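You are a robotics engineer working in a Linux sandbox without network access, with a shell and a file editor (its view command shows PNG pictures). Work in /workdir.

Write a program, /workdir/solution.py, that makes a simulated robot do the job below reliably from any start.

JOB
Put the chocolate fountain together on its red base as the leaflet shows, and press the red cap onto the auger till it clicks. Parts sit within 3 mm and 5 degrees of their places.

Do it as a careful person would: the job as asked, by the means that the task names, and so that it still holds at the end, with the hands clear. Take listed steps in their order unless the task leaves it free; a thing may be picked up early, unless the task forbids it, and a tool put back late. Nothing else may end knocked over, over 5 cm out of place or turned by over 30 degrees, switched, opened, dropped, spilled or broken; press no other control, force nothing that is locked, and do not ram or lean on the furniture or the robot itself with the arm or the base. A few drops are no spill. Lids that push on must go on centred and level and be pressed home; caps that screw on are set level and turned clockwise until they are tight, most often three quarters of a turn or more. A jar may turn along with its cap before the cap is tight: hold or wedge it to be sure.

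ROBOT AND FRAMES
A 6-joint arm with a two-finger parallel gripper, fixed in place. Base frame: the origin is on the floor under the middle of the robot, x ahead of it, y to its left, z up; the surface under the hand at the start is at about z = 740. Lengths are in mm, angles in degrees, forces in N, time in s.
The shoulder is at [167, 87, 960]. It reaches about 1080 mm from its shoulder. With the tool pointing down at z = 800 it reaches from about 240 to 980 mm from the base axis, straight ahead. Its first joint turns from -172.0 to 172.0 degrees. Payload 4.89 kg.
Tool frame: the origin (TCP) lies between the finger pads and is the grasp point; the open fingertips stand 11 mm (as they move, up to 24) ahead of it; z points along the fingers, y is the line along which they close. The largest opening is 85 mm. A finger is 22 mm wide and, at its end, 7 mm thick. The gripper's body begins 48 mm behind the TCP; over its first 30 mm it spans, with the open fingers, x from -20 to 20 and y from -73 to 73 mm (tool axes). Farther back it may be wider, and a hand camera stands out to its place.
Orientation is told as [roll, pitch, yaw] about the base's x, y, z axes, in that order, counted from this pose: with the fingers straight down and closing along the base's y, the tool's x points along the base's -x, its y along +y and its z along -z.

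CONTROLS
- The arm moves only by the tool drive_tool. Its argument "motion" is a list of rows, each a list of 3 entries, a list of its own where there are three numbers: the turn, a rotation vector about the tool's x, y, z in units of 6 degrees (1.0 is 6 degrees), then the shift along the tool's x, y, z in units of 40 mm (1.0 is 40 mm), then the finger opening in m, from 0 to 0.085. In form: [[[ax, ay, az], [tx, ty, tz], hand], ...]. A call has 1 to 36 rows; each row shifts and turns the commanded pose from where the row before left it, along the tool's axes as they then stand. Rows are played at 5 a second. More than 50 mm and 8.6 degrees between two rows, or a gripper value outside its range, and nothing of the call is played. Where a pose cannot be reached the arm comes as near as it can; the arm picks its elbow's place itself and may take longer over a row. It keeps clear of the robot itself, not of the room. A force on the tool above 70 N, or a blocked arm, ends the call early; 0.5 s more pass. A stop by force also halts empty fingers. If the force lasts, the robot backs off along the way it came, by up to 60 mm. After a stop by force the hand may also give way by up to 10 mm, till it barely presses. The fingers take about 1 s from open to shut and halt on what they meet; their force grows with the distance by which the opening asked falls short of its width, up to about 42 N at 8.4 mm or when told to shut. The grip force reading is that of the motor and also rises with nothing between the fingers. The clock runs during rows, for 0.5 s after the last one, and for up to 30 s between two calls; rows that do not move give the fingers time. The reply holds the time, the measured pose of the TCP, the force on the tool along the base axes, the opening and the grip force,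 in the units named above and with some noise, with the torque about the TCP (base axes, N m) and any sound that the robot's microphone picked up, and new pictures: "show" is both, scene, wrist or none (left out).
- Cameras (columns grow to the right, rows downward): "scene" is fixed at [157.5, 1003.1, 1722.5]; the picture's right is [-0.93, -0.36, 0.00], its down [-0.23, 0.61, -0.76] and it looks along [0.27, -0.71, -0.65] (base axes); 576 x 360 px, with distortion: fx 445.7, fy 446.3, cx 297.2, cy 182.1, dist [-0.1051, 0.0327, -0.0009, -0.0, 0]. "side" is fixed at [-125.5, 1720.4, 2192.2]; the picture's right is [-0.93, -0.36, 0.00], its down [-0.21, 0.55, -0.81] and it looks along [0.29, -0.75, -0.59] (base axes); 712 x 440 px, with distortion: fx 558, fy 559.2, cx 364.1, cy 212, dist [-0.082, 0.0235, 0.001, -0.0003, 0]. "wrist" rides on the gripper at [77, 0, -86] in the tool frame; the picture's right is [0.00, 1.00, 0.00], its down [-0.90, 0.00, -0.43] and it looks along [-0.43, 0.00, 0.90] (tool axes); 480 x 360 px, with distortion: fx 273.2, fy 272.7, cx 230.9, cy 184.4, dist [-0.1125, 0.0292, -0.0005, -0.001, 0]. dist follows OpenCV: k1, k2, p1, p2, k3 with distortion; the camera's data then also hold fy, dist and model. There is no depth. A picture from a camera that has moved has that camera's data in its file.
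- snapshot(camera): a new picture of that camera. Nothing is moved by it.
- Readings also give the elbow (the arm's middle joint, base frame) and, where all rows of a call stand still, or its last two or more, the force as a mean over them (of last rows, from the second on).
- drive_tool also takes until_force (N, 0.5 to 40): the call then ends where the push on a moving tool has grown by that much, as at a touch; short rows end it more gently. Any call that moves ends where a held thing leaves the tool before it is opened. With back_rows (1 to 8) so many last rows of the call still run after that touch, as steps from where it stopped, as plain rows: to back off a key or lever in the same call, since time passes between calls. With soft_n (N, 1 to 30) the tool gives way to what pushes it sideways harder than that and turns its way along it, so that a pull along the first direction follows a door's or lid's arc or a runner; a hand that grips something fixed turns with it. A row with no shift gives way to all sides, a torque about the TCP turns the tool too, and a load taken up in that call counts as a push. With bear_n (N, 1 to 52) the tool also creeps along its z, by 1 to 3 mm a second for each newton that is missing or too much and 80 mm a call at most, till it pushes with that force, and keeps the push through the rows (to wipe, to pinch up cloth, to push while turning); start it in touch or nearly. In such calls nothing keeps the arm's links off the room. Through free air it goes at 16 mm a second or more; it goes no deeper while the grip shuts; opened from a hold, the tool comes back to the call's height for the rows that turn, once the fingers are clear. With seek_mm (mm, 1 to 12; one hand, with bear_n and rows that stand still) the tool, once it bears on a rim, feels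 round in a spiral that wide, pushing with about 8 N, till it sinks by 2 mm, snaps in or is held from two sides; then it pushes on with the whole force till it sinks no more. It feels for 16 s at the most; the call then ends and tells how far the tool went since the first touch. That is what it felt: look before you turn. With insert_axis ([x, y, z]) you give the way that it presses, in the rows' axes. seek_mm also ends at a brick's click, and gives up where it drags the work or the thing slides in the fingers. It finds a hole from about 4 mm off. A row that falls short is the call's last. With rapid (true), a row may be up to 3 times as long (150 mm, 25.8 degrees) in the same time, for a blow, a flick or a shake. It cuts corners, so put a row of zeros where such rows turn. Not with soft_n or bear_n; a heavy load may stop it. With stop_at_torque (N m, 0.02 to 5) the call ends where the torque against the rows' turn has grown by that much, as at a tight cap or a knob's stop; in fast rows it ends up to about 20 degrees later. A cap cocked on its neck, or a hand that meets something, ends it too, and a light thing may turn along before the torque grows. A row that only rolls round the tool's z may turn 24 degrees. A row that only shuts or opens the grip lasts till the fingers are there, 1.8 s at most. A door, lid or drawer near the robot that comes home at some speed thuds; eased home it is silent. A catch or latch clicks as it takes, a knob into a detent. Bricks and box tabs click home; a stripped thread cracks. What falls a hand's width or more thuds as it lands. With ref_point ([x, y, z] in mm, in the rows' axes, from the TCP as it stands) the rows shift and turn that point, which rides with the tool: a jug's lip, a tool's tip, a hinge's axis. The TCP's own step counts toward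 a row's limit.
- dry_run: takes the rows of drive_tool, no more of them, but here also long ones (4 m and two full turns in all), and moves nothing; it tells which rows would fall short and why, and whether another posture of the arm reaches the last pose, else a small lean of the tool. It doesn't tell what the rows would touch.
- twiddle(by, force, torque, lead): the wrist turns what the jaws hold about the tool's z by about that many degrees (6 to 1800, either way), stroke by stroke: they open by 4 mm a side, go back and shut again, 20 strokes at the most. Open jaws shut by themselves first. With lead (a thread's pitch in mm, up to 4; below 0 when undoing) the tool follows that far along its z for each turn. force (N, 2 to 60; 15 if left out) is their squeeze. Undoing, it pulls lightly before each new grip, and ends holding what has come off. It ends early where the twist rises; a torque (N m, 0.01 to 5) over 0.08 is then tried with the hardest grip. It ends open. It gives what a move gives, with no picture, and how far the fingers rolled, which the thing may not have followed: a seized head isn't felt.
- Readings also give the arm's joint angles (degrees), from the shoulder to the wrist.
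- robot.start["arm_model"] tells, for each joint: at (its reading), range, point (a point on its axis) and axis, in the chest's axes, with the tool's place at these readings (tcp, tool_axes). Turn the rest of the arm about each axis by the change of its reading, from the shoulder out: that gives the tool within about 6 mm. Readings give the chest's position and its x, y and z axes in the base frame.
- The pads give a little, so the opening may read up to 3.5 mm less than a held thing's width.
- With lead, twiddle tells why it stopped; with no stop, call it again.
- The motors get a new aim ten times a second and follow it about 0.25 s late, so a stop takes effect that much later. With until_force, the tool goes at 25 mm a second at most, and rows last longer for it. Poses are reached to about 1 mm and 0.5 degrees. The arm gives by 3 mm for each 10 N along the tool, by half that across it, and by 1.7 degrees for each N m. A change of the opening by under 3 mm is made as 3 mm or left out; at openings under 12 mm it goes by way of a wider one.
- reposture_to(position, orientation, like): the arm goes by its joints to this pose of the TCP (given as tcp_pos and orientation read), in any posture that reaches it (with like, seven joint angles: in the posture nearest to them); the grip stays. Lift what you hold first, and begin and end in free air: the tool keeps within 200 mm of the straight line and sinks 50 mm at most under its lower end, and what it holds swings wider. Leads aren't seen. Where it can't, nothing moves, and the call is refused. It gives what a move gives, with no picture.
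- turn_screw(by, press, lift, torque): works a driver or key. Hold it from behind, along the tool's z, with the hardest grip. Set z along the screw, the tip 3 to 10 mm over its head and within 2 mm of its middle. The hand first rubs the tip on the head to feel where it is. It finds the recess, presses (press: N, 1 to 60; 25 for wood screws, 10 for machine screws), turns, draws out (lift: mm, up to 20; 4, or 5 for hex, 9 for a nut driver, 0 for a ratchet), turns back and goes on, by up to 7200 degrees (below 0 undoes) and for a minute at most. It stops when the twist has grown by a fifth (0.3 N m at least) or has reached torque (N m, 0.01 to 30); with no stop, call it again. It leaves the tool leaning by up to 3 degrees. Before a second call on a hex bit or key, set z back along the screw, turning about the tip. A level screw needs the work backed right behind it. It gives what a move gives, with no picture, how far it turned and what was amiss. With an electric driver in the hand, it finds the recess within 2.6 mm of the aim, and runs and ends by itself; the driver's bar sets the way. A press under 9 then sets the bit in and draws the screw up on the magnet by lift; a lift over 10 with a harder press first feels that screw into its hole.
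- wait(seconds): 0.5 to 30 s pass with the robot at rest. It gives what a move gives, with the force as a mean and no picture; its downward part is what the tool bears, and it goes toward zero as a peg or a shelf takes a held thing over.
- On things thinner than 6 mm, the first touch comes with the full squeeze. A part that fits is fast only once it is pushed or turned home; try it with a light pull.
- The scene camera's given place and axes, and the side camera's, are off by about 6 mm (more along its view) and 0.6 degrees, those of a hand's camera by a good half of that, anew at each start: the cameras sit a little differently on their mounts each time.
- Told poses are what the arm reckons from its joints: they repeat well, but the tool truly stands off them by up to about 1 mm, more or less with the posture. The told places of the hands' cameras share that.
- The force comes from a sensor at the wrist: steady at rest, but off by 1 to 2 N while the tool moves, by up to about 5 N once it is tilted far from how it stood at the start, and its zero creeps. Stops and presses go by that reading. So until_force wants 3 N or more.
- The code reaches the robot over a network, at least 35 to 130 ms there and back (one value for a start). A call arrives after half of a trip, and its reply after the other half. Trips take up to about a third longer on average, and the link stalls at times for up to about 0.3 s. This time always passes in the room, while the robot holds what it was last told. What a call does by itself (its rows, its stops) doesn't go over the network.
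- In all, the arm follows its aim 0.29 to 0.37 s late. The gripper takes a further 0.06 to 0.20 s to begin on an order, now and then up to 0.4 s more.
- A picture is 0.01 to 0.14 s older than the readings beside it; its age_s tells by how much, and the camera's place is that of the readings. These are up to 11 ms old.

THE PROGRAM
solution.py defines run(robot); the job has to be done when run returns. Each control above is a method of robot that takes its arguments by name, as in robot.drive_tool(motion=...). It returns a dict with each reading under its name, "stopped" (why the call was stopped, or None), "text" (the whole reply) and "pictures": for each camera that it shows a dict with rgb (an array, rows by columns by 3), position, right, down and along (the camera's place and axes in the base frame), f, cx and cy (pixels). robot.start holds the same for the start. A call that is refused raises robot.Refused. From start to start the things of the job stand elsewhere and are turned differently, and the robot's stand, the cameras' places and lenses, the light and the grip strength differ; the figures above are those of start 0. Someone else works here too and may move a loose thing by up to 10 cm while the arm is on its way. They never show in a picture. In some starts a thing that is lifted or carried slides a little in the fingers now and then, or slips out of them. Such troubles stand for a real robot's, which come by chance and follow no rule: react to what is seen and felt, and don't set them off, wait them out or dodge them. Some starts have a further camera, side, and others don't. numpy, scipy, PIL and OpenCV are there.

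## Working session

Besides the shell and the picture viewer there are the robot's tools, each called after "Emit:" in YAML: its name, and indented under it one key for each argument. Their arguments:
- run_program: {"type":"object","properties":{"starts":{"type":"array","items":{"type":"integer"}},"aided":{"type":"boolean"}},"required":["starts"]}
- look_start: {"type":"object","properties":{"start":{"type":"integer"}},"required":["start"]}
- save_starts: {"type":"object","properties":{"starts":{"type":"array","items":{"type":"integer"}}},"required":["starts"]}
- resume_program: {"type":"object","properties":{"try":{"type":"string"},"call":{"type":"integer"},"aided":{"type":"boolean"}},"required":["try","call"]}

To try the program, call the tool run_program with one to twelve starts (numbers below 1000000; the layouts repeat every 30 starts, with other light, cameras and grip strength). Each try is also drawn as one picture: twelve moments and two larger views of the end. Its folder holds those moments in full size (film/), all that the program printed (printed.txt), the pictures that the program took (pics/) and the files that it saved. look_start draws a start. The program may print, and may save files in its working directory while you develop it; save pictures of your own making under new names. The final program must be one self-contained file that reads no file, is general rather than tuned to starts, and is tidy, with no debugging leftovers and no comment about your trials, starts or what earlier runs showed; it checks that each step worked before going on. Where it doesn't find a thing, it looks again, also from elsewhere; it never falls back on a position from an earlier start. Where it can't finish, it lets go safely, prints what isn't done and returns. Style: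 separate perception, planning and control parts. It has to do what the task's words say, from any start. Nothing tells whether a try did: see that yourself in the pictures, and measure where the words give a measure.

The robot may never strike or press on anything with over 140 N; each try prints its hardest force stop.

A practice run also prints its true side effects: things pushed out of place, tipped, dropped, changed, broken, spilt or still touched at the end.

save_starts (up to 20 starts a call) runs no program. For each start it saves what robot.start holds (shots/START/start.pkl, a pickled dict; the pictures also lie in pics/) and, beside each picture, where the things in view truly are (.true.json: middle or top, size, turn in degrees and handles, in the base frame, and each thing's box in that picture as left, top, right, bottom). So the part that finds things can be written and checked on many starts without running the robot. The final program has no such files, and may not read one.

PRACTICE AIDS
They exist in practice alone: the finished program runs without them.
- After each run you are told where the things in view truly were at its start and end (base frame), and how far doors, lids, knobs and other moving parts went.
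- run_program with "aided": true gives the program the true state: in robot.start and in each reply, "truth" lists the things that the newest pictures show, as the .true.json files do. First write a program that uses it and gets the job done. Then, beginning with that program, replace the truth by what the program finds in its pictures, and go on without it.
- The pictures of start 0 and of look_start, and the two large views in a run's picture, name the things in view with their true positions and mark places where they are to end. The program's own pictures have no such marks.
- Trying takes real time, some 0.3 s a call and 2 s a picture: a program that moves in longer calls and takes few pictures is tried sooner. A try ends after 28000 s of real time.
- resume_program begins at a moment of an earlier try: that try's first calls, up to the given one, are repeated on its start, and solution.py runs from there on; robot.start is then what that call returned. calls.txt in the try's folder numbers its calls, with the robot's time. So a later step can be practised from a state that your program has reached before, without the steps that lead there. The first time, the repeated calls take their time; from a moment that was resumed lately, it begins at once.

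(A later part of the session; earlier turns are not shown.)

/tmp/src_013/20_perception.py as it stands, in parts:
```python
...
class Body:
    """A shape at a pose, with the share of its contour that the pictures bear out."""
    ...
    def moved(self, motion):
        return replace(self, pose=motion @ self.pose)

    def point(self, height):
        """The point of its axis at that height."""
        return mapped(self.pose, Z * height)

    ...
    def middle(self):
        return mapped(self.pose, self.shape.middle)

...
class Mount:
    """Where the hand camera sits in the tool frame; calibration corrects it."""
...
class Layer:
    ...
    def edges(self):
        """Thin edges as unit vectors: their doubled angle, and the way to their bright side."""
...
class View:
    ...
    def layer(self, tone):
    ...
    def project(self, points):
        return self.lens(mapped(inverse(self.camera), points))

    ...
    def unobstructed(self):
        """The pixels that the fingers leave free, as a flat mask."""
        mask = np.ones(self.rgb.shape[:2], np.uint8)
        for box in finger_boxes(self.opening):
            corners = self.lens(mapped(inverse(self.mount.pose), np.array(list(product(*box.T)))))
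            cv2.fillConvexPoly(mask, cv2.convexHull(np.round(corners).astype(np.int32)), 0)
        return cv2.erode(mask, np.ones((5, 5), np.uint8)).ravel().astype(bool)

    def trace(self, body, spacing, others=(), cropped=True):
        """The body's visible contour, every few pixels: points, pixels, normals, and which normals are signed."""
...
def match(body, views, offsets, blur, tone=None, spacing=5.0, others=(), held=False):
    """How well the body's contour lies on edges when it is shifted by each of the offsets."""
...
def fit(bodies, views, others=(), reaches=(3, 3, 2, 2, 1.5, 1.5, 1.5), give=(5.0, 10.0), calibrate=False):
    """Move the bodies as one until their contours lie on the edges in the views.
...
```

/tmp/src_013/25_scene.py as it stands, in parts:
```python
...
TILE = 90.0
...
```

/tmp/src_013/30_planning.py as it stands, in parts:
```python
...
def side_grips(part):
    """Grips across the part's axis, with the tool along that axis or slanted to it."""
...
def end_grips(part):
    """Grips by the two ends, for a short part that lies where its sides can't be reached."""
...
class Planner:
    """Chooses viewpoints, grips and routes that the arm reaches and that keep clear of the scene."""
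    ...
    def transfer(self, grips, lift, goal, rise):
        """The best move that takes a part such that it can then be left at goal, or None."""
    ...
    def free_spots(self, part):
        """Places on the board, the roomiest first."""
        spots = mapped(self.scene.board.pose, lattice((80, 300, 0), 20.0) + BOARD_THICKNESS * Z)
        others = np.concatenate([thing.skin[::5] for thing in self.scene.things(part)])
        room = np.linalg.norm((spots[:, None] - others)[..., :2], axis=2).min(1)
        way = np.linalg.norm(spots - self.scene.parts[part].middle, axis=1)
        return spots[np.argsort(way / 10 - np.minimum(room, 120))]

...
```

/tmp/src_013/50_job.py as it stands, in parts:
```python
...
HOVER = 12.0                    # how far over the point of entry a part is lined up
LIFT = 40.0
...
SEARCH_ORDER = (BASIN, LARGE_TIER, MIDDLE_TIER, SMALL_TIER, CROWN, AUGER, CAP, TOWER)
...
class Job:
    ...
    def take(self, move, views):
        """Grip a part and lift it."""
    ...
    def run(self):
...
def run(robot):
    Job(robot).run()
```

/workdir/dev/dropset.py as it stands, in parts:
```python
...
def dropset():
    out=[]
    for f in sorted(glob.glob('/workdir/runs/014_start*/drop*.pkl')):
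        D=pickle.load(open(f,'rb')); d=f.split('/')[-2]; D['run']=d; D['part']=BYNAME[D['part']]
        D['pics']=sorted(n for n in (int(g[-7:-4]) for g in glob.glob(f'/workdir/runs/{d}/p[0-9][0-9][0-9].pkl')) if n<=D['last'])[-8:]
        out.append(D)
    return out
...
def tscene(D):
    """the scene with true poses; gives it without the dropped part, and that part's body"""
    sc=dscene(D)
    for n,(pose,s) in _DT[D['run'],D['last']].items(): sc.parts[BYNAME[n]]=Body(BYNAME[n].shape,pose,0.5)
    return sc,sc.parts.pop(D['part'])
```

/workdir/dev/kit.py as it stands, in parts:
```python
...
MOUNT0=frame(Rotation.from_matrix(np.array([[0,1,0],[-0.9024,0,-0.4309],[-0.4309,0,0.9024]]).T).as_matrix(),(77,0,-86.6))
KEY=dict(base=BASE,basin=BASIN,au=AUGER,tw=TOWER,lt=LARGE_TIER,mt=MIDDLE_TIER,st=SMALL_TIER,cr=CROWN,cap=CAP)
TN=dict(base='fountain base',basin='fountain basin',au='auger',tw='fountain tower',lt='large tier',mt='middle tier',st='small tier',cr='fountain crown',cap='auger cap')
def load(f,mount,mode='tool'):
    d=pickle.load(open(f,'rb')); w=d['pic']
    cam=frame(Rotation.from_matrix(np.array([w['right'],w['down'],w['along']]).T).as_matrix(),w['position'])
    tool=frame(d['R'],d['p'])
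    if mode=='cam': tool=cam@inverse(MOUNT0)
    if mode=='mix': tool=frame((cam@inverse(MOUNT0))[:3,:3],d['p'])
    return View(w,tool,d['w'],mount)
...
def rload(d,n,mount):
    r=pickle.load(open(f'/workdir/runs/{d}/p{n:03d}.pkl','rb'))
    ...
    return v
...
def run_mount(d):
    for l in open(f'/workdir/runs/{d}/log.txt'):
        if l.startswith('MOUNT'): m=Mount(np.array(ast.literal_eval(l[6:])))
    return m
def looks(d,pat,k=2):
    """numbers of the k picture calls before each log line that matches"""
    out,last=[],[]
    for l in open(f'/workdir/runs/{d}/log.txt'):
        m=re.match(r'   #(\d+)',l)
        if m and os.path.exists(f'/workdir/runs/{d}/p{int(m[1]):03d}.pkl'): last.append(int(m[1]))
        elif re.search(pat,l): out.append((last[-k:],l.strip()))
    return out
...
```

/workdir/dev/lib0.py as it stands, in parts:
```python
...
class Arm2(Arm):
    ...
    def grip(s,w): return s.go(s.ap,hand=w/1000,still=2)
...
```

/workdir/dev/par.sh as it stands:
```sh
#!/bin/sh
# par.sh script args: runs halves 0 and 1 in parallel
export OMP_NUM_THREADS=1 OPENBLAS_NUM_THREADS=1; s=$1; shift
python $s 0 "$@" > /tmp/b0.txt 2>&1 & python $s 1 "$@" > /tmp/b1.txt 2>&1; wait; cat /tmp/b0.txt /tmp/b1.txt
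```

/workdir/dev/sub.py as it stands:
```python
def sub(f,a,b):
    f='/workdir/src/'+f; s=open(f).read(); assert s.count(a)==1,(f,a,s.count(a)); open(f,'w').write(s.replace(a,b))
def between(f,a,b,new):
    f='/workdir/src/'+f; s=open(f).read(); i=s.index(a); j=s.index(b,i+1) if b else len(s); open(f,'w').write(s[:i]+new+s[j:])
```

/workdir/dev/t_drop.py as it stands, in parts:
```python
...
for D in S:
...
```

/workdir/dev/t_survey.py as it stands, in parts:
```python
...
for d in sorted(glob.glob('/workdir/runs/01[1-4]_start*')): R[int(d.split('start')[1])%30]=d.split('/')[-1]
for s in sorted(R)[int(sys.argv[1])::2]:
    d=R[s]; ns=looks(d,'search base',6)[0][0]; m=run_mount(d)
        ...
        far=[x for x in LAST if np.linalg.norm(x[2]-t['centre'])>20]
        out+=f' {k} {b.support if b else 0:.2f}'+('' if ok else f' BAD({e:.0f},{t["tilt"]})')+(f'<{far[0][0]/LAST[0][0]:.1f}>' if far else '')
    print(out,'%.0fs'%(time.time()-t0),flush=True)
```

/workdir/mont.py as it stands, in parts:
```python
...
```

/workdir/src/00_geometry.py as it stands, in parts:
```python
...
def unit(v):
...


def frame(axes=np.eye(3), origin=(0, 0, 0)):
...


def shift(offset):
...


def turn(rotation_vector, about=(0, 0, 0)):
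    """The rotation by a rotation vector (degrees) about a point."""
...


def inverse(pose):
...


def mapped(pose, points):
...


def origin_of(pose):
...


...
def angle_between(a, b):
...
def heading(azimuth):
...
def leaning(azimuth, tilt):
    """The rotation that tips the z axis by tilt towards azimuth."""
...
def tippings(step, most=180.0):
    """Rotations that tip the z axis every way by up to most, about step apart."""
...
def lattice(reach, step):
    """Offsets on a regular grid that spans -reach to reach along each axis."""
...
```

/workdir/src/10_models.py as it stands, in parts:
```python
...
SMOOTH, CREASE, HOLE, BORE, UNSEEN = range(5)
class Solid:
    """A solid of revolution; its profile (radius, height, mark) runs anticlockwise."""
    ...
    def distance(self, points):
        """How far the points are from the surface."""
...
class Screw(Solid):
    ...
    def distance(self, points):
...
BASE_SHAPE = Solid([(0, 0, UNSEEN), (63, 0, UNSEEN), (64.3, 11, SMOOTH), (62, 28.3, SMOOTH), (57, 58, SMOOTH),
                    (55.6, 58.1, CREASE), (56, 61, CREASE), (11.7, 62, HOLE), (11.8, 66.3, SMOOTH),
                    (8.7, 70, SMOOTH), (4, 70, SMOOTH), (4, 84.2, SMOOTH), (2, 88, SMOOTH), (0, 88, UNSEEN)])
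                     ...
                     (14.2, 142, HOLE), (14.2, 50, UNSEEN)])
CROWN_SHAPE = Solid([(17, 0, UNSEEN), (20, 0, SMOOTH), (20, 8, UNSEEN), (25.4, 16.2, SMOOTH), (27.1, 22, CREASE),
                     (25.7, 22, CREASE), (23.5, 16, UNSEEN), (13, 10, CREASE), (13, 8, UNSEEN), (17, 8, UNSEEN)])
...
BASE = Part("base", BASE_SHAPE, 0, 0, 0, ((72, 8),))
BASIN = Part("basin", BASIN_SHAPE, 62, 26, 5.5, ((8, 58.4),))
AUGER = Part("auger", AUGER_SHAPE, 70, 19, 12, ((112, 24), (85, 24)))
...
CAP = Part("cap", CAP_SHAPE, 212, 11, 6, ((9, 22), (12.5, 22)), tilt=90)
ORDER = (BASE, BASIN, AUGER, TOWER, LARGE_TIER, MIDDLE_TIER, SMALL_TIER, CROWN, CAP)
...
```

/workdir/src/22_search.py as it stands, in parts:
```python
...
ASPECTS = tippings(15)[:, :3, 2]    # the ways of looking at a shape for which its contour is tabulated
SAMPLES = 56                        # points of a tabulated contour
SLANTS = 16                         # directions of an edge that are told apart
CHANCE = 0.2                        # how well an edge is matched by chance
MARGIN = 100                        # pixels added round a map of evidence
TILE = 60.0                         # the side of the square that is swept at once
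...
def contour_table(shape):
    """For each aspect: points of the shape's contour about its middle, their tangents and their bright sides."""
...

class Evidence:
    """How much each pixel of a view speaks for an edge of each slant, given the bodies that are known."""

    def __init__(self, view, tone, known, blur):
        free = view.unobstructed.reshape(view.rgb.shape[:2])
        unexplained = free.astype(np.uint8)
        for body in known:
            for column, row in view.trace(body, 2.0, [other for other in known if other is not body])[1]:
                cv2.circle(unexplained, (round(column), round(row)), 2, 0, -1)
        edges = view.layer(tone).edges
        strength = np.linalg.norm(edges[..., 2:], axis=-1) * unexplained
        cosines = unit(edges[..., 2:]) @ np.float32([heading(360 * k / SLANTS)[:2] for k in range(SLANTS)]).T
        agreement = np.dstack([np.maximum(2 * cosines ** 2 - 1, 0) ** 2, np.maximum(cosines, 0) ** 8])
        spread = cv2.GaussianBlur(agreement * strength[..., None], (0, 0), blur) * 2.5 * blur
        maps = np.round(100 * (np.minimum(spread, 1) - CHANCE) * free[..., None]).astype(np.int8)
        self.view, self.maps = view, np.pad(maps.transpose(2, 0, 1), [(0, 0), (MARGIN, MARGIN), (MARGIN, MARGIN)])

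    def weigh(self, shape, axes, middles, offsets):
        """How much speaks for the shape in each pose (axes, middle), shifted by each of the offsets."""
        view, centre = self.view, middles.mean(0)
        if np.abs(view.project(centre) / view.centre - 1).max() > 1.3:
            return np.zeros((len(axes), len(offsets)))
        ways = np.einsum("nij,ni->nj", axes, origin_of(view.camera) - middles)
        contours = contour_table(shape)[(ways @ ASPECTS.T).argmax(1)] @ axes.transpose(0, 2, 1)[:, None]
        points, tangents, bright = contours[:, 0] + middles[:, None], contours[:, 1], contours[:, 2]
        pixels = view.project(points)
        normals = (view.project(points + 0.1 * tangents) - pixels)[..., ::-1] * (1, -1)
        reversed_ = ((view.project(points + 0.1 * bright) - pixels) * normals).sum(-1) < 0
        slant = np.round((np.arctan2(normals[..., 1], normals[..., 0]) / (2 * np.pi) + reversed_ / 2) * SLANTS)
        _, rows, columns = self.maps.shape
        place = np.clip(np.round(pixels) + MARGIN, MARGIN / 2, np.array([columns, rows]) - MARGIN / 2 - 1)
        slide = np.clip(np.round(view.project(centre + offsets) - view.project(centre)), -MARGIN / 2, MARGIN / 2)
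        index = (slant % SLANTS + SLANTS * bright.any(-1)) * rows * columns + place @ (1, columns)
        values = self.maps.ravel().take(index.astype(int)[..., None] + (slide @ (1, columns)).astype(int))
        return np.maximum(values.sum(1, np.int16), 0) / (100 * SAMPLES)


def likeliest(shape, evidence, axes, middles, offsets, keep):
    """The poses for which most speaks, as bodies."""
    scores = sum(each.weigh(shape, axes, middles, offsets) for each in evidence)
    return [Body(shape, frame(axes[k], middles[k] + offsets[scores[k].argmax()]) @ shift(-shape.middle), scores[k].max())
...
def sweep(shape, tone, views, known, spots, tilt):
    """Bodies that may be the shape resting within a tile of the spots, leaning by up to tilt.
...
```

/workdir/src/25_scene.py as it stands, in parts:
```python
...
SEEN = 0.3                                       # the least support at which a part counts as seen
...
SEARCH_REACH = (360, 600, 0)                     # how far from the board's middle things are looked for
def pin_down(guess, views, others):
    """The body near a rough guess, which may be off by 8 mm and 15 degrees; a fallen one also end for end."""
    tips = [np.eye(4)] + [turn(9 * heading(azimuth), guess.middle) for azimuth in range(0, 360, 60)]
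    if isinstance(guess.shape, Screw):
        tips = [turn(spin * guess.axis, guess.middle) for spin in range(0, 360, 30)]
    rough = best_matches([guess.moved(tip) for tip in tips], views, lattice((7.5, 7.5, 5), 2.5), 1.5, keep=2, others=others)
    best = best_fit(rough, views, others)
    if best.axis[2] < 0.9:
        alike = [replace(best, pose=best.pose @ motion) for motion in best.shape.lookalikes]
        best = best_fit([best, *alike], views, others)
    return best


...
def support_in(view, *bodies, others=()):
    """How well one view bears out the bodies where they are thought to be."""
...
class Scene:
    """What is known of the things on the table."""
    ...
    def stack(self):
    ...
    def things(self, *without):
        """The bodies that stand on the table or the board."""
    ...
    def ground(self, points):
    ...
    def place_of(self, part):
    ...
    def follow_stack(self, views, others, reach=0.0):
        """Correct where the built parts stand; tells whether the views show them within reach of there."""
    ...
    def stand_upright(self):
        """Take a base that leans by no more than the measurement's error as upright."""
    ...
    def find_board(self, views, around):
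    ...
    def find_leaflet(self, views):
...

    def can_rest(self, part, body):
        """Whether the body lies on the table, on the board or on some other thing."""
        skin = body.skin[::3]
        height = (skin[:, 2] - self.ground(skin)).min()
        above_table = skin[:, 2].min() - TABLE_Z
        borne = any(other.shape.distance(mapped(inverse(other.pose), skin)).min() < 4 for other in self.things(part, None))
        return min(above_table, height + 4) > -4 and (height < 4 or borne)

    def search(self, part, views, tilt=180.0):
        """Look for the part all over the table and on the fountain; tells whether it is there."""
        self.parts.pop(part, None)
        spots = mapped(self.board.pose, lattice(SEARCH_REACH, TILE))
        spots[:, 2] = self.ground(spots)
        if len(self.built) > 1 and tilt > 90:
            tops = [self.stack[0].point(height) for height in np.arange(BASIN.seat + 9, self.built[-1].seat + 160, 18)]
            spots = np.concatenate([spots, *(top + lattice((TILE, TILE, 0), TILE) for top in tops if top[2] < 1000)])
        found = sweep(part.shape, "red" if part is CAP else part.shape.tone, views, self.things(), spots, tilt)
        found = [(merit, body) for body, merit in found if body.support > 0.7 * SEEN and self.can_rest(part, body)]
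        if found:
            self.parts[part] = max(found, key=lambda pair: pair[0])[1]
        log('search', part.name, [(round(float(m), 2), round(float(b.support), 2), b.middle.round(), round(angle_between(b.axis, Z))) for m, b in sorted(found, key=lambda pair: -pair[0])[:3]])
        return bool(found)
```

```bash
kill -- -$(cat /tmp/bash_jobs.1000/fff08ad96bab/pid) 2>/dev/null; cd /workdir && cat > /tmp/c.py <<'E'
exec(open('/workdir/dev/kit.py').read())
R={}
for d in sorted(glob.glob('/workdir/runs/01[1-4]_start*')): R[int(d.split('start')[1])%30]=d.split('/')[-1]
for s,k in ((0,'au'),(2,'au'),(1,'lt'),(8,'lt'),(5,'base'),(21,'base'))[int(sys.argv[1])::2]:
    d=R[s]; ns=looks(d,'search base',6)[0][0]; m=run_mount(d); V=[rload(d,n,m) for n in ns]; T={}
    for v in V: T.update(v.truth)
    sc=Scene(); sc.find_board(V,np.array(T['dark draining board']['centre'])); sc.find_leaflet(V); p=KEY[k]; c=np.array(T[TN[k]]['centre'])
    spots = mapped(sc.board.pose, lattice(SEARCH_REACH, TILE)); spots[:, 2] = sc.ground(spots)
    _d=distinct
    def distinct(bodies,keep):
        out=_d(bodies,keep); e=[np.linalg.norm(b.middle-c) for b in out]; i=int(np.argmin(e))
        print('   nearest rank',i,'of',len(out),out[i].middle-c,round(angle_between(out[i].axis,Z)),'%.2f best %.2f'%(out[i].support,out[0].support)); return out
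    print(s,k,c)
    for b,mer in list(sweep(p.shape,'colour',V,sc.things(),spots,p.tilt))[:3]: print('   ',b.middle-c,round(angle_between(b.axis,Z)),'%.2f %.2f'%(b.support,mer),sc.can_rest(p,b))
    distinct=_d
E
dev/par.sh /tmp/c.py
```

```text
0 au [704. 183. 825.]
   nearest rank 0 of 150 [-4.07 -0.27  0.  ] 0 1.23 best 1.23
   nearest rank 0 of 8 [ 0.93 -0.27  0.  ] 0 0.97 best 0.97
    [ 0.23 -0.83 -0.27] 0 0.45 0.45 True
    [  16.58 -106.13  -10.67] 20 0.12 0.05 False
    [-197.06 -101.53    3.55] 13 0.14 0.06 False
1 lt [ 624. -314.  761.]
   nearest rank 6 of 150 [-4.49  1.89  3.  ] 0 0.90 best 1.83
   nearest rank 1 of 8 [-1.99  1.89  8.  ] 4 0.70 best 1.08
    [120.14 724.91   1.4 ] 7 0.29 0.31 True
    [-1.8   1.71  7.64] 6 0.48 0.33 False
    [ 30.04 171.57  12.66] 17 0.21 0.09 True
5 base [713. 273. 793.]
   nearest rank 0 of 150 [ 0.79 -2.17  0.  ] 0 1.98 best 1.98
   nearest rank 0 of 8 [0.79 0.33 0.  ] 0 2.06 best 2.06
    [-0.03 -0.18  0.49] 0 0.66 1.49 True
    [-72.33 214.96 -10.76] 11 0.15 0.04 False
    [317.76  14.61  -0.06] 7 0.00 0.00 True
2 au [802. 135. 825.]
   nearest rank 0 of 150 [0.57 1.3  0.  ] 0 1.19 best 1.19
   nearest rank 0 of 8 [-1.93  1.3   0.  ] 0 1.11 best 1.11
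    [-1.14  0.4   0.99] 0 0.63 0.77 True
    [  19.86 -434.91    2.55] 21 0.15 0.07 False
    [-121.03  -73.43   -4.37] 10 0.12 0.05 True
8 lt [ 532. -326.  761.]
   nearest rank 13 of 150 [ 2.51 -2.27  3.  ] 0 0.92 best 1.68
   nearest rank 2 of 8 [0.01 0.23 8.  ] 4 0.73 best 0.89
    [ 26.5  627.63   5.63] 5 0.27 0.23 True
    [ 94.25 212.41  10.43] 13 0.24 0.18 True
    [-0.92 -0.23  6.16] 3 0.49 0.34 True
21 base [525. 261. 793.]
   nearest rank 0 of 150 [ 0.75 -2.27  0.  ] 0 1.71 best 1.71
   nearest rank 0 of 8 [0.75 0.23 0.  ] 0 1.48 best 1.48
    [ 0.73 -0.02  0.05] 1 0.52 0.80 True
    [ 43.6  269.94 -10.12] 10 0.21 0.10 False
    [ 41.16 269.01   6.21] 11 0.22 0.12 True
```

```bash
cd /workdir && cat > /tmp/c.py <<'E'
exec(open('/workdir/dev/kit.py').read())
import cProfile,pstats
def log(*a): print(a)
d='013_start0'; ns=looks(d,'search base',6)[0][0]; m=run_mount(d); V=[rload(d,n,m) for n in ns]; T={}
for v in V: T.update(v.truth)
sc=Scene(); sc.find_board(V,np.array(T['dark draining board']['centre'])); sc.find_leaflet(V)
def go():
    for p in (BASE,)+SEARCH_ORDER: sc.search(p,V,p.tilt)
cProfile.run('go()','/tmp/prof'); pstats.Stats('/tmp/prof').sort_stats('tottime').print_stats(12)
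p=AUGER; spots = mapped(sc.board.pose, lattice(SEARCH_REACH, TILE)); spots[:, 2] = sc.ground(spots)
for b,mer in list(sweep(p.shape,'colour',V,sc.things(p),spots,p.tilt))[:3]: print('   ',b.middle,round(angle_between(b.axis,Z)),'%.2f %.2f'%(b.support,mer),sc.can_rest(p,b))
E
OMP_NUM_THREADS=1 python /tmp/c.py | cut -c1-170 | grep -v '^$'
```

```text
('search', 'base', [(1.06, 0.68, array([511.,  83., 794.]), 0), (0.11, 0.23, array([509., 371., 796.]), 8), (0.09, 0.22, array([504., 392., 796.]), 9)])
('search', 'basin', [(1.03, 0.71, array([502., 381., 768.]), 1)])
('search', 'large tier', [(0.63, 0.48, array([ 553., -309.,  765.]), 3), (0.16, 0.27, array([533., -75., 774.]), 16), (0.1, 0.22, array([544., -71., 771.]), 11)])
('search', 'middle tier', [(0.69, 0.53, array([540., -74., 764.]), 1)])
('search', 'small tier', [(0.63, 0.51, array([ 736., -321.,  761.]), 9)])
('search', 'crown', [(1.43, 0.48, array([736.,  80., 760.]), 2)])
('search', 'auger', [(0.34, 0.4, array([704., 182., 829.]), 0)])
('search', 'cap', [(0.39, 0.37, array([729., -90., 761.]), 88), (0.37, 0.33, array([728., -90., 760.]), 99)])
('search', 'tower', [(0.38, 0.41, array([669., 241., 821.]), 1)])
Mon Dec 28 15:56:29 2026    /tmp/prof
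         11914626 function calls (11901601 primitive calls) in 58.172 seconds
   Ordered by: internal time
   List reduced from 336 to 12 due to restriction <12>
   ncalls  tottime  percall  cumtime  percall filename:lineno(function)
      108    7.929    0.073   17.400    0.161 <string>:634(__init__)
    23274    7.061    0.000   24.316    0.001 <string>:648(weigh)
   227865    4.907    0.000    4.907    0.000 {method 'reduce' of 'numpy.ufunc' objects}
   114368    4.477    0.000    6.869    0.000 <string>:476(lens)
    16390    4.227    0.000    4.227    0.000 {method 'take' of 'numpy.ndarray' objects}
      132    3.501    0.027    3.501    0.027 {GaussianBlur}
    22248    3.238    0.000    4.162    0.000 <string>:162(hides)
   546289    2.363    0.000    2.363    0.000 <string>:47(mapped)
     5976    1.628    0.000    3.523    0.001 <string>:138(contour)
    [704.25 182.17 824.7 ] 0 0.47 0.42 True
    [841.6   17.6  815.01] 11 0.11 0.04 True
    [806.38  16.13 815.04] 13 0.13 0.05 True
```

```bash
cd /workdir && python - <<'E'
exec(open('/workdir/dev/sub.py').read())
between('22_search.py','class Evidence:',None,'''class Evidence:
    """How much each pixel of a view speaks for an edge of each slant that no known body explains."""

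    def __init__(self, view, tone, known):
        self.view, edges = view, view.layer(tone).edges[..., 2:]
        free, strength = view.unobstructed.reshape(edges.shape[:2]), np.linalg.norm(edges, axis=-1)
        unexplained = np.uint8(free & (strength > 0.05))
        for body in known:
            for column, row in view.trace(body, 3.0, [other for other in known if other is not body])[1]:
                cv2.circle(unexplained, (round(column), round(row)), 2, 0, -1)
        at = np.nonzero(unexplained)
        cosines = np.array([heading(360 * k / SLANTS)[:2] for k in range(SLANTS)]) @ unit(edges[at]).T
        agreement = np.zeros((2 * SLANTS, *free.shape), np.float32)
        agreement[:, at[0], at[1]] = np.vstack([np.maximum(2 * cosines ** 2 - 1, 0) ** 2, np.maximum(cosines, 0) ** 8])
        self.maps = {}
        for blur in (COARSE, FINE):
            spread = np.array([cv2.GaussianBlur(layer * strength, (0, 0), blur) for layer in agreement]) * 2.5 * blur
            maps = np.int8(100 * (np.minimum(spread, 1) - CHANCE) * free)
            self.maps[blur] = np.pad(maps, [(0, 0), (MARGIN, MARGIN), (MARGIN, MARGIN)])

    def covers(self, point):
        return np.abs(self.view.project(point) / self.view.centre - 1).max() < 1.3

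    def weigh(self, shape, axes, middles, offsets, blur):
        """How much speaks for the shape in each pose (axes, middle), shifted by each of the offsets."""
        view, maps, centre = self.view, self.maps[blur], middles.mean(0)
        ways = np.einsum("nij,ni->nj", axes, origin_of(view.camera) - middles)
        contours = contour_table(shape)[(ways @ ASPECTS.T).argmax(1)] @ axes.transpose(0, 2, 1)[:, None]
        points, tangents, bright = contours[:, 0] + middles[:, None], contours[:, 1], contours[:, 2]
        pixels, along, brighter = view.project(np.array([points, points + 0.1 * tangents, points + 0.1 * bright]))
        normals = (along - pixels)[..., ::-1] * (1, -1)
        backwards = ((brighter - pixels) * normals).sum(-1) < 0
        slant = np.round((np.arctan2(normals[..., 1], normals[..., 0]) / np.pi + backwards) * SLANTS / 2) % SLANTS
        _, rows, columns = maps.shape
        place = np.clip(np.round(pixels) + MARGIN, MARGIN / 2, np.array([columns, rows]) - MARGIN / 2 - 1)
        slide = np.clip(np.round(view.project(centre + offsets) - view.project(centre)), -MARGIN / 2, MARGIN / 2)
        index = (slant + SLANTS * bright.any(-1)) * rows * columns + place @ (1, columns)
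        values = maps.ravel().take(index.astype(int)[..., None] + (slide @ (1, columns)).astype(int))
        return np.maximum(values.sum(1, np.int16), 0) / (100 * SAMPLES)


def likeliest(shape, evidence, axes, middles, offsets, blur, keep=1):
    """The poses for which most speaks, as bodies."""
    weights = [each.weigh(shape, axes, middles, offsets, blur) for each in evidence if each.covers(middles.mean(0))]
    scores = sum(weights, np.zeros((len(axes), len(offsets)))) / np.sqrt(max(len(weights), 1))
    return [Body(shape, frame(axes[k], middles[k] + offsets[scores[k].argmax()]) @ shift(-shape.middle), scores[k].max())
            for k in np.argsort(-scores.max(1))[:keep]]


def distinct(bodies, keep):
    """The best supported of the bodies, without near repeats."""
    kept = []
    for body in sorted(bodies, key=lambda body: -body.support):
        if len(kept) < keep and all(np.linalg.norm(body.middle - other.middle) > 12 or body.axis @ other.axis < 0.9
                                    for other in kept):
            kept.append(body)
    return kept


def sweep(shape, tone, views, known, spots, tilt):
    """Bodies that may be the shape, resting in the tiles about the spots and leaning by up to tilt; the best first."""
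    evidence = [Evidence(view, tone, known) for view in views]
    step = 90 / max(np.ceil(np.hypot(shape.radius, shape.height / 2) / 10), 4)
    spins = [turn(spin * Z) for spin in (0, 120, 240)] if isinstance(shape, Screw) else [np.eye(4)]
    axes = np.concatenate([tippings(step, tilt) @ spin for spin in spins])[:, :3, :3]
    heights = -((shape.skin - shape.middle) @ axes[:, 2].T).min(0)[:, None]
    offsets = lattice((TILE / 2, TILE / 2, 0), 6.0)
    rough = [body for spot in spots for body in likeliest(shape, evidence, axes, spot + Z * heights, offsets, COARSE, 8)]

    tips, offsets = tippings(step / 3, step * 2 / 3)[:, :3, :3], lattice((7.5, 7.5, 7.5), 2.5)
    finer = [likeliest(shape, evidence, body.pose[:3, :3] @ tips, np.tile(body.middle, (len(tips), 1)), offsets, FINE)[0]
             for body in distinct(rough, 30 + tilt)]

    rated = []
    for guess in distinct(finer, 4 + tilt / 40):
        body = fit([guess], views, known)[0]
        shown = max(len(view.trace(body, 3.0, known)[0]) / (len(view.trace(body, 3.0, cropped=False)[0]) + 1)
                    for view in views)
        weight = likeliest(shape, evidence, body.pose[None, :3, :3], body.middle[None], lattice((1, 1, 1), 1.0), FINE)[0]
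        rated.append((shown * body.support * weight.support, replace(body, support=shown * body.support)))
    return [body for _, body in sorted(rated, key=lambda pair: -pair[0])]
''')
sub('22_search.py','MARGIN = 100 ','COARSE, FINE = 3.0, 1.5             # by how many pixels the edges are widened\nMARGIN = 100 ')
between('25_scene.py','    def can_rest(',None,'''    def can_rest(self, part, body):
        """Whether the body lies on the table, on the board or on some other thing, as far as can be told from afar."""
        skin = body.skin[::3]
        height = (skin[:, 2] - self.ground(skin)).min()
        borne = any(other.shape.distance(mapped(inverse(other.pose), skin)).min() < 5 for other in self.things(part, None))
        return height > -8 and (height < 9 or borne)

    def search(self, part, views, tilt=180.0):
        """Look for the part all over the table and on the fountain; tells whether it is there."""
        self.parts.pop(part, None)
        spots = mapped(self.board.pose, lattice(SEARCH_REACH, TILE))
        spots[:, 2] = self.ground(spots)
        if len(self.built) > 1 and tilt > 90:
            top = max(body.point(body.shape.height)[2] for body in self.stack)
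            foot = self.stack[0].point(BASIN.seat + 9)
            levels = [foot + Z * rise for rise in np.arange(0, top - foot[2], 15)]
            spots = np.concatenate([spots, *(level + lattice((TILE, TILE, 0), TILE) for level in levels)])
        found = sweep(part.shape, "red" if part is CAP else part.shape.tone, views, self.things(), spots, tilt)
        found = [body for body in found if body.support > 0.7 * SEEN and self.can_rest(part, body)]
        if found:
            self.parts[part] = found[0]
        log('search', part.name, [(0, round(float(b.support), 2), b.middle.round(), round(angle_between(b.axis, Z))) for b in found[:3]])
        return bool(found)
''')
s=open('/workdir/dev/t_survey.py').read().replace("(f'<{far[0][0]/LAST[0][0]:.1f}>' if far else '')","(f'<{far[0][1]:.2f}>' if far else '')")
open('/workdir/dev/t_survey.py','w').write(s)
E
timeout 570 dev/par.sh dev/t_survey.py | sort -n
```

```text
 0 base 0.71 basin 0.71 lt 0.48<0.27> mt 0.53<0.26> st 0.51 cr 0.48 au 0.41 cap 0.37 tw 0.42<0.24> 35s
 1 base 0.60 basin 0.72 lt 0.48 BAD(8,6) mt 0.44<0.29> st 0.53 cr 0.51 au 0.41 BAD(5,0) cap 0.40 tw 0.37 35s
 2 base 0.60 basin 0.80 lt 0.49 mt 0.59<0.28> st 0.54 cr 0.56 au 0.48 BAD(6,0) cap 0.52 tw 0.48 33s
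 3 base 0.64 basin 0.45 lt 0.38<0.23> mt 0.31<0.22> st 0.37 cr 0.34 au 0.31 cap 0.22 tw 0.23 34s
 4 base 0.70 basin 0.70 lt 0.53<0.26> mt 0.48 st 0.46 cr 0.50 au 0.45 cap 0.35 tw 0.35 34s
 5 base 0.69 BAD(9,0) basin 0.76 lt 0.55<0.26> mt 0.56 st 0.54 cr 0.53 au 0.50 cap 0.38 tw 0.46 36s
 6 base 0.60 basin 0.67 lt 0.51 BAD(7,6)<0.22> mt 0.48<0.22> st 0.44 cr 0.47 au 0.57 cap 0.49 tw 0.43 31s
 7 base 0.58 basin 0.56 lt 0.42<0.29> mt 0.47<0.22> st 0.41 cr 0.44 au 0.41 cap 0.28 tw 0.37 33s
 8 base 0.46 basin 0.61 lt 0.50 BAD(8,6)<0.24> mt 0.49<0.24> st 0.45 cr 0.47 au 0.44 cap 0.40 tw 0.43 34s
 9 base 0.69<0.22> basin 0.70 lt 0.52<0.23> mt 0.56<0.25> st 0.48 cr 0.56 au 0.40 BAD(5,0) cap 0.41 tw 0.43 36s
10 base 0.59 basin 0.69 lt 0.43 mt 0.41 st 0.47 cr 0.47 au 0.47 cap 0.34 tw 0.33 30s
11 base 0.00 BAD(999,7) basin 0.71 lt 0.55<0.26> mt 0.57<0.27> st 0.51 cr 0.54 au 0.41 BAD(5,0) cap 0.26 tw 0.38 29s
12 base 0.61 basin 0.60 lt 0.51<0.22> mt 0.47<0.25> st 0.46 cr 0.47 au 0.42 cap 0.37 tw 0.43 34s
13 base 0.56 basin 0.62 lt 0.46<0.25> mt 0.44<0.27> st 0.47 cr 0.51 au 0.42 cap 0.45 tw 0.34 33s
14 base 0.68 basin 0.72 lt 0.52<0.21> mt 0.50<0.24> st 0.48 cr 0.45 au 0.47 cap 0.50 tw 0.36 32s
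15 base 0.72 basin 0.80 lt 0.54<0.27> mt 0.61<0.30> st 0.55 cr 0.57 au 0.60 cap 0.58 tw 0.48 35s
16 base 0.70 basin 0.67 lt 0.49<0.24> mt 0.45<0.24> st 0.44 cr 0.49 au 0.50 cap 0.41 tw 0.35 31s
17 base 0.62 basin 0.67 lt 0.48 mt 0.42<0.24> st 0.42 cr 0.42 au 0.33 BAD(5,0) cap 0.31 tw 0.35 34s
18 base 0.56 basin 0.82 lt 0.48<0.27> mt 0.54<0.29> st 0.54 cr 0.53 au 0.56 cap 0.48 tw 0.52 33s
19 base 0.63 basin 0.74 lt 0.53 BAD(6,7)<0.26> mt 0.54<0.25> st 0.49 cr 0.51 au 0.50 cap 0.47 tw 0.48 33s
20 base 0.70 basin 0.72 lt 0.55 mt 0.50<0.30> st 0.53 cr 0.47 au 0.48 cap 0.37 tw 0.40 32s
21 base 0.58 BAD(10,0) basin 0.59 lt 0.44<0.23> mt 0.41 st 0.36 cr 0.40 au 0.41 cap 0.27 tw 0.28 31s
22 base 0.52 basin 0.77 lt 0.53<0.25> mt 0.53<0.27> st 0.51 cr 0.54 au 0.55 cap 0.41 tw 0.49 32s
23 base 0.69<0.23> basin 0.73 lt 0.52<0.25> mt 0.45 st 0.48 cr 0.47 au 0.50 cap 0.52 tw 0.42 32s
24 base 0.00 BAD(999,0) basin 0.55 lt 0.43 mt 0.45<0.27> st 0.44 cr 0.45<0.22> au 0.38 cap 0.30 tw 0.29 32s
25 base 0.46 basin 0.66 lt 0.51 mt 0.53 st 0.45 cr 0.49 au 0.42 BAD(7,0) cap 0.38 tw 0.46 33s
26 base 0.53<0.23> basin 0.53 lt 0.41 mt 0.39<0.23> st 0.41 cr 0.40<0.22> au 0.36 cap 0.23 tw 0.28 35s
27 base 0.51 basin 0.66 lt 0.44 mt 0.42 st 0.41 cr 0.45 au 0.48 cap 0.41 tw 0.36 39s
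28 base 0.52<0.21> basin 0.64 lt 0.47 mt 0.47<0.27> st 0.50 cr 0.50 au 0.54 cap 0.43 tw 0.42 35s
29 base 0.68 basin 0.77 lt 0.56<0.28> mt 0.51 st 0.52 cr 0.57 au 0.56 cap 0.52<0.23> tw 0.48 32s
```

```bash
cd /workdir && python - <<'E'
exec(open('/workdir/dev/sub.py').read())
between('25_scene.py','    def can_rest(','    def search(','''    def settled(self, body):
        """The body, seen from afar, set on the ground unless some other thing bears it; None if it can't rest there."""
        skin = body.skin[::3]
        height = (skin[:, 2] - self.ground(skin)).min()
        if height > 0 and any(thing.shape.distance(mapped(inverse(thing.pose), skin)).min() < 5 for thing in self.things(None)):
            return body
        return body.moved(shift(-height * Z)) if abs(height) < min(0.4 * body.shape.height, 15) else None

''')
sub('25_scene.py','''        found = [body for body in found if body.support > 0.7 * SEEN and self.can_rest(part, body)]
''','''        found = list(filter(None, (self.settled(body) for body in found if body.support > 0.7 * SEEN)))
''')
sub('25_scene.py','lattice((7.5, 7.5, 5), 2.5)','lattice((7.5, 7.5, 7.5), 2.5)')
E
sed -i 's/^for s in sorted(R)/for s in [x for x in sorted(R) if len(sys.argv)<3 or str(x) in sys.argv[2:]]/' dev/t_survey.py
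dev/par.sh dev/t_survey.py 1 5 8 11 21 24 25 19 | sort -n;  dev/par.sh dev/t_drop.py | sort -k2,2 -s
```

```text
 1 base 0.60 basin 0.72 lt 0.48<0.23> mt 0.44<0.29> st 0.53 cr 0.51 au 0.41 cap 0.40 tw 0.37 35s
 5 base 0.69 basin 0.76 lt 0.55<0.26> mt 0.56<0.28> st 0.54<0.21> cr 0.53 au 0.50 cap 0.38 tw 0.46 35s
 8 base 0.46 basin 0.61 lt 0.50<0.24> mt 0.49<0.24> st 0.45 cr 0.47 au 0.44 cap 0.40 tw 0.43 36s
11 base 0.72 basin 0.71 lt 0.55<0.26> mt 0.56<0.27> st 0.51 cr 0.53 au 0.40 cap 0.26 tw 0.38 34s
19 base 0.63 basin 0.74 lt 0.53 BAD(6,7)<0.26> mt 0.54<0.25> st 0.49<0.22> cr 0.51 au 0.50 cap 0.47 tw 0.48 32s
21 base 0.58<0.23> basin 0.59 lt 0.44<0.23> mt 0.40 st 0.36 cr 0.40 au 0.41 cap 0.30 tw 0.28 34s
24 base 0.49 basin 0.55 lt 0.43<0.21> mt 0.45<0.27> st 0.44 cr 0.45 au 0.38 cap 0.30 tw 0.29 33s
25 base 0.46 basin 0.66 lt 0.51<0.33> mt 0.53<0.24> st 0.45 cr 0.49 au 0.42 cap 0.38 tw 0.46 33s
201 au   10 OK  [(0, 0.33, 0, 11), (0, 0.26, 3, 168)]  57s
207 au   90 OK  [(0, 0.28, 2, 90)]  64s
208 au   90 OK  [(0, 0.42, 1, 91), (0, 0.33, 15, 89), (0, 0.36, 10, 90)]  59s
198 cap  89 OK  [(0, 0.58, 1, 90), (0, 0.46, 1, 82), (0, 0.26, 160, 133)]  13s
200 cap  89 OK  [(0, 0.38, 0, 87), (0, 0.37, 1, 86), (0, 0.22, 5, 64)]  12s
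205 cap  73 OK  [(0, 0.44, 1, 73), (0, 0.29, 3, 101), (0, 0.22, 250, 131)]  14s
201 cap  90 BAD [(0, 0.22, 314, 53), (0, 0.27, 297, 63)] (array([-294.19,  -29.78,  109.3 ]), 54) 7s
209 cap  89 BAD [(0, 0.49, 2, 79), (0, 0.48, 1, 88), (0, 0.3, 3, 9)] (array([-0.68, -1.49, -0.33]), 168) 11s
216 cap  88 OK  [(0, 0.57, 2, 88), (0, 0.46, 1, 94)]  11s
201 cr   27 OK  [(0, 0.44, 1, 29), (0, 0.25, 10, 162), (0, 0.23, 9, 148)]  15s
202 cr  179 BAD [(0, 0.39, 7, 163), (0, 0.3, 90, 90), (0, 0.22, 156, 48)] (array([ 1.79, -1.54,  1.39]), 17) 13s
198 cr   21 OK  [(0, 0.57, 0, 22), (0, 0.42, 10, 136), (0, 0.39, 12, 158)]  13s
200 cr  179 OK  [(0, 0.46, 3, 170), (0, 0.26, 11, 29), (0, 0.27, 104, 93)]  11s
204 cr  179 OK  [(0, 0.44, 4, 172), (0, 0.22, 198, 109)]  14s
205 cr  179 OK  [(0, 0.49, 2, 174), (0, 0.28, 163, 46), (0, 0.24, 241, 114)]  14s
200 lt   12 OK  [(0, 0.49, 2, 14), (0, 0.26, 520, 30)]  20s
201 lt   17 OK  [(0, 0.44, 1, 17), (0, 0.28, 7, 157), (0, 0.23, 11, 165)]  20s
204 mt  179 BAD [(0, 0.31, 349, 95), (0, 0.24, 398, 51), (0, 0.27, 410, 127)] (array([ 89.29, 324.81,  39.43]), 85) 23s
211 mt  179 OK  [(0, 0.47, 1, 177), (0, 0.27, 5, 173), (0, 0.24, 223, 99)]  17s
204 st  178 OK  [(0, 0.44, 2, 172), (0, 0.28, 6, 157), (0, 0.29, 160, 116)]  13s
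208 st   28 OK  [(0, 0.56, 0, 28), (0, 0.37, 216, 112), (0, 0.24, 225, 116)]  15s
211 st  154 OK  [(0, 0.49, 1, 154), (0, 0.23, 244, 116), (0, 0.27, 420, 135)]  14s
216 st  126 OK  [(0, 0.4, 1, 126), (0, 0.25, 164, 109), (0, 0.38, 281, 179)]  16s
198 tw   89 OK  [(0, 0.42, 1, 90), (0, 0.23, 339, 151), (0, 0.22, 7, 85)]  30s
201 tw   48 OK  [(0, 0.31, 2, 49), (0, 0.32, 305, 171), (0, 0.21, 189, 129)]  25s
205 tw   90 OK  [(0, 0.32, 0, 91), (0, 0.22, 364, 151)]  31s
207 tw   89 OK  [(0, 0.34, 1, 90)]  25s
211 tw   72 OK  [(0, 0.34, 2, 74)]  25s
200 tw   86 OK  [(0, 0.39, 0, 86), (0, 0.21, 286, 150), (0, 0.24, 302, 148)]  26s
216 tw   99 OK  [(0, 0.36, 2, 100)]  27s
```

```bash
cd /workdir && python - <<'E'
exec(open('/workdir/dev/sub.py').read())
sub('10_models.py','Solid([(17, 0, UNSEEN), (20, 0, SMOOTH), (20, 8, UNSEEN)','Solid([(17, 0, CREASE), (20, 0, CREASE), (20, 8, UNSEEN)')
E
cat >> dev/dropset.py <<'E'
_ST=pickle.load(open('/workdir/shots/7/start.pkl','rb'))
def pscene(D):
    """scene as it would be in a real run: earlier parts on the stack"""
    sc,tb=tscene(D); p=D['part']; sc.built=[BASE]; sc.stand_upright()
    for q in ORDER[1:ORDER.index(p)]: sc.parts[q]=sc.place_of(q); sc.built.append(q)
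    sc.parts[p]=tb
    st=pickle.load(open(f"/workdir/shots/{int(D['run'][9:])%30}/start.pkl",'rb'))
    return sc,Planner(st,sc,Mount(MOUNT0))
E
cat > dev/t_grasp.py <<'E'
exec(open('/workdir/dev/dropset.py').read())
S=dropset()[int(sys.argv[1])::2]
for D in S:
    sc,pl=pscene(D); p=D['part']; t0=time.time(); goal=sc.place_of(p); rise=goal.axis*(p.entry+HOVER)
    m=pl.transfer(side_grips(p),LIFT*Z,goal,rise); how='direct'
    if not m:
        how='none'
        for spot in pl.free_spots(p)[:60:20]:
            g=Body(p.shape,shift(spot)@(leaning(0,90)@shift(-p.shape.middle-11*X) if p is CAP else np.eye(4)))
            m=pl.transfer([*side_grips(p),*(end_grips(p) if p is CAP else ())],LIFT*Z,g,LIFT*Z)
            if m: how='layout'; break
    tilt=angle_between(sc.parts[p].axis,Z)
    if tilt>10 or how!='direct': print(D['run'][9:],SHORT[p].ljust(3),'%3d'%tilt,how,m and ('slant %d cost %.1f'%(angle_between(m.grip.load.axis,-Z),m.cost)),'%.0fs'%(time.time()-t0),flush=True)
E
dev/par.sh dev/t_grasp.py | sort -k2,2 -s
```

```text
201 au   10 direct slant 0 cost 0.8 0s
207 au   90 direct slant 24 cost 3.1 1s
208 au   90 direct slant 65 cost 0.8 1s
201 cap  90 direct slant 75 cost 4.0 1s
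205 cap  73 none None 31s
209 cap  89 direct slant 65 cost 0.9 3s
216 cap  88 direct slant 45 cost 0.7 3s
198 cap  89 layout slant 90 cost 1.1 3s
200 cap  89 layout slant 90 cost 0.8 2s
198 cr   21 direct slant 0 cost 0.6 0s
200 cr  179 none None 0s
202 cr  179 none None 0s
204 cr  179 none None 0s
201 cr   27 direct slant 25 cost 0.6 1s
205 cr  179 none None 0s
200 lt   12 direct slant 45 cost 1.0 6s
201 lt   17 direct slant 45 cost 0.3 4s
204 mt  179 none None 1s
211 mt  179 none None 0s
208 st   28 direct slant 0 cost 0.3 0s
216 st  126 direct slant 90 cost 0.7 1s
204 st  178 none None 0s
211 st  154 none None 1s
198 tw   89 direct slant 45 cost 1.0 4s
207 tw   89 direct slant 75 cost 0.5 1s
211 tw   72 direct slant 75 cost 0.5 1s
200 tw   86 direct slant 54 cost 0.9 2s
201 tw   48 direct slant 45 cost 0.7 2s
205 tw   90 direct slant 65 cost 0.6 2s
216 tw   99 none None 2s
```

```bash
cd /workdir
cat > dev/seatset.py <<'E'
exec(open('/workdir/dev/kit.py').read())
NAME={p.name:k for k,p in KEY.items()}
def seatset(pattern='01[234]_start*'):
    """(run, key, views, scene) for the first inspection after each put-on"""
    out=[]
    for d in sorted(glob.glob('/workdir/runs/'+pattern)):
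        d=d.split('/')[-1]; L=open(f'/workdir/runs/{d}/log.txt').read().split('\n'); last=[]; armed=False
        for l in L:
            m=re.match(r'   #(\d+)',l)
            if m and os.path.exists(f'/workdir/runs/{d}/p{int(m[1]):03d}.pkl'): last.append(int(m[1]))
            if l.startswith('gap'): armed=True
            if l.startswith('inspect') and armed:
                armed=False; out.append((d,NAME[l[8:l.index('[')].strip()],last[-2:]))
    return out
def seatscene(d,k,ns):
    m=run_mount(d); V=[rload(d,n,m) for n in ns]; T={}
    for v in V: T.update(v.truth)
    sc=Scene(); p=KEY[k]; c=np.array((T.get('fountain base') or T['fountain basin'])['centre'])
    sc.parts[BASE]=Body(BASE_SHAPE,shift((c[0],c[1],749.0)))
    for q in ORDER[1:ORDER.index(p)]: sc.parts[q]=sc.place_of(q); sc.built.append(q)
    return sc,p,V,T
E
cat > /tmp/c.py <<'E'
exec(open('/workdir/dev/seatset.py').read())
for d,k,ns in seatset('01[34]_start*')[int(sys.argv[1])::2]:
    if k in ('basin','au'): continue
    sc,p,V,T=seatscene(d,k,ns)
    sc.follow_stack(V,[sc.place_of(p)],reach=3); place=sc.place_of(p); others=sc.stack
    up=T[TN[k]]['centre'][2]-place.middle[2]
    tight=fit([place],V,others,give=(1.0,1.0,1.0,0.7,0.7,0.7))[0]
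    S=[support_in(v,tight,others=others) for v in V]
    raised=[fit([place.moved(shift(Z*h))],V,others,give=(1.0,1.0,1.0,0.7,0.7,0.7))[0].support for h in (-5,5,10,20,28)]
    free=pin_down(place,V,others)
    print(k.ljust(3),'%.2f'%tight.support,d,'true up %.0f'%up,np.array(S),tight.middle-place.middle,'raised',np.array(raised),'free %.2f'%free.support,free.middle-place.middle,round(angle_between(free.axis,Z)))
E
dev/par.sh /tmp/c.py | sort | awk '{c[$1]++; if (c[$1]<=5) print}'
```

```text
cap 0.46 013_start23 true up 1 [0.45 0.4 ] [0.88 0.4  0.52] raised [0.26 0.35 0.32 0.14 0.06] free 0.49 [0.85 0.24 1.06] 2
cap 0.47 013_start16 true up 0 [0.43 0.44] [-0.1   0.75  0.55] raised [0.28 0.29 0.29 0.13 0.07] free 0.48 [-0.14  0.76  0.6 ] 0
cap 0.50 013_start11 true up 0 [0.44 0.49] [-0.2   1.29  0.6 ] raised [0.25 0.36 0.29 0.13 0.09] free 0.53 [-0.24  1.3   0.42] 2
cap 0.50 013_start22 true up 1 [0.46 0.45] [0.59 0.52 0.86] raised [0.29 0.34 0.28 0.14 0.07] free 0.50 [0.58 0.51 0.94] 1
cap 0.51 013_start2 true up 1 [0.49 0.45] [-0.15  0.51  0.88] raised [0.29 0.38 0.33 0.16 0.08] free 0.51 [-0.17  0.56  1.04] 0
cr  0.55 013_start16 true up -1 [0.54 0.54] [ 0.73 -0.01 -0.39] raised [0.28 0.41 0.09 0.08 0.07] free 0.55 [ 0.84 -0.04 -0.5 ] 1
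cr  0.55 013_start22 true up -0 [0.53 0.55] [ 0.88 -0.71  0.21] raised [0.25 0.46 0.14 0.08 0.08] free 0.56 [ 0.92 -0.72  0.2 ] 0
cr  0.61 013_start12 true up -1 [0.58 0.6 ] [-0.5  -0.09  0.23] raised [0.33 0.34 0.08 0.07 0.08] free 0.62 [-0.53 -0.1   0.24] 0
cr  0.62 013_start2 true up -0 [0.55 0.66] [-0.73  0.28  0.4 ] raised [0.36 0.48 0.1  0.08 0.08] free 0.62 [-0.72  0.27  0.42] 0
cr  0.62 013_start7 true up -0 [0.66 0.56] [ 0.79 -0.36  0.15] raised [0.34 0.51 0.16 0.1  0.09] free 0.63 [ 0.84 -0.36  0.14] 1
lt  0.47 013_start10 true up 0 [0.49 0.45] [ 1.16 -0.69  1.08] raised [0.25 0.46 0.22 0.16 0.13] free 0.47 [ 1.17 -0.72  1.15] 0
lt  0.47 013_start23 true up 0 [0.49 0.44] [-0.28 -0.46  0.93] raised [0.26 0.37 0.24 0.18 0.12] free 0.48 [-0.21 -0.61  1.01] 0
lt  0.51 013_start12 true up 0 [0.48 0.52] [ 0.81 -0.26  0.95] raised [0.22 0.5  0.25 0.17 0.14] free 0.51 [ 0.84 -0.31  1.01] 0
lt  0.52 013_start11 true up -0 [0.49 0.57] [-0.63  0.66  0.7 ] raised [0.34 0.52 0.25 0.2  0.14] free 0.52 [-0.3   0.59  0.73] 1
lt  0.54 013_start22 true up -0 [0.55 0.52] [0.02 0.08 1.08] raised [0.28 0.53 0.25 0.17 0.17] free 0.54 [0.03 0.07 1.15] 0
mt  0.23 013_start16 true up -0 [0.19 0.25] [-0.91  0.33  0.27] raised [0.21 0.23 0.23 0.12 0.08] free 0.39 [2.25 0.12 0.77] 1
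mt  0.31 013_start10 true up 0 [0.3 0.3] [0.   0.08 0.75] raised [0.21 0.25 0.18 0.1  0.09] free 0.32 [0.04 0.05 0.86] 0
mt  0.40 013_start23 true up -0 [0.4  0.37] [-0.28 -0.87  0.59] raised [0.25 0.24 0.21 0.14 0.09] free 0.35 [-0.07 -1.86  0.61] 2
mt  0.41 013_start12 true up -1 [0.41 0.38] [-1.03  0.24  0.53] raised [0.26 0.28 0.23 0.16 0.11] free 0.36 [-0.79  0.16  1.75] 1
mt  0.44 013_start19 true up -0 [0.42 0.43] [ 0.06 -0.42  0.65] raised [0.28 0.33 0.23 0.16 0.1 ] free 0.44 [ 0.06 -0.42  0.72] 0
st  0.33 013_start10 true up -0 [0.29 0.35] [1.26 0.06 0.5 ] raised [0.18 0.22 0.16 0.09 0.08] free 0.32 [1.26 0.11 0.82] 1
st  0.40 013_start16 true up -1 [0.39 0.37] [0.77 0.74 0.54] raised [0.19 0.28 0.17 0.07 0.09] free 0.30 [ 0.23  2.58 -4.8 ] 2
st  0.40 013_start23 true up -0 [0.37 0.4 ] [ 0.09 -0.03  0.9 ] raised [0.27 0.28 0.2  0.1  0.09] free 0.41 [ 0.05 -0.01  1.24] 1
st  0.46 013_start12 true up -1 [0.4  0.48] [0.57 0.25 0.38] raised [0.29 0.37 0.19 0.07 0.08] free 0.46 [0.57 0.26 0.52] 0
st  0.46 013_start19 true up -1 [0.41 0.47] [-0.71  0.35  0.33] raised [0.3  0.3  0.18 0.08 0.07] free 0.46 [-0.71  0.36  0.41] 0
tw  0.49 014_start202 true up 0 [0.29 0.66] [0.07 0.79 0.22] raised [0.45 0.48 0.21 0.18 0.13] free 0.54 [-0.    1.37 -1.11] 0
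tw  0.51 013_start0 true up -0 [0.61 0.45] [-0.   -0.28  0.39] raised [0.5  0.48 0.21 0.17 0.11] free 0.51 [-0.   -0.31  0.46] 0
tw  0.51 013_start10 true up 0 [0.48 0.52] [-0.36  0.11  0.36] raised [0.28 0.37 0.19 0.13 0.09] free 0.51 [-0.37  0.11  0.37] 0
tw  0.53 013_start22 true up -0 [0.58 0.51] [ 0.3  -0.68  0.36] raised [0.48 0.53 0.23 0.18 0.11] free 0.54 [ 0.3  -0.69  0.39] 0
tw  0.56 013_start16 true up -0 [0.53 0.56] [0.19 0.29 0.07] raised [0.56 0.56 0.21 0.16 0.11] free 0.56 [0.19 0.29 0.07] 0
```

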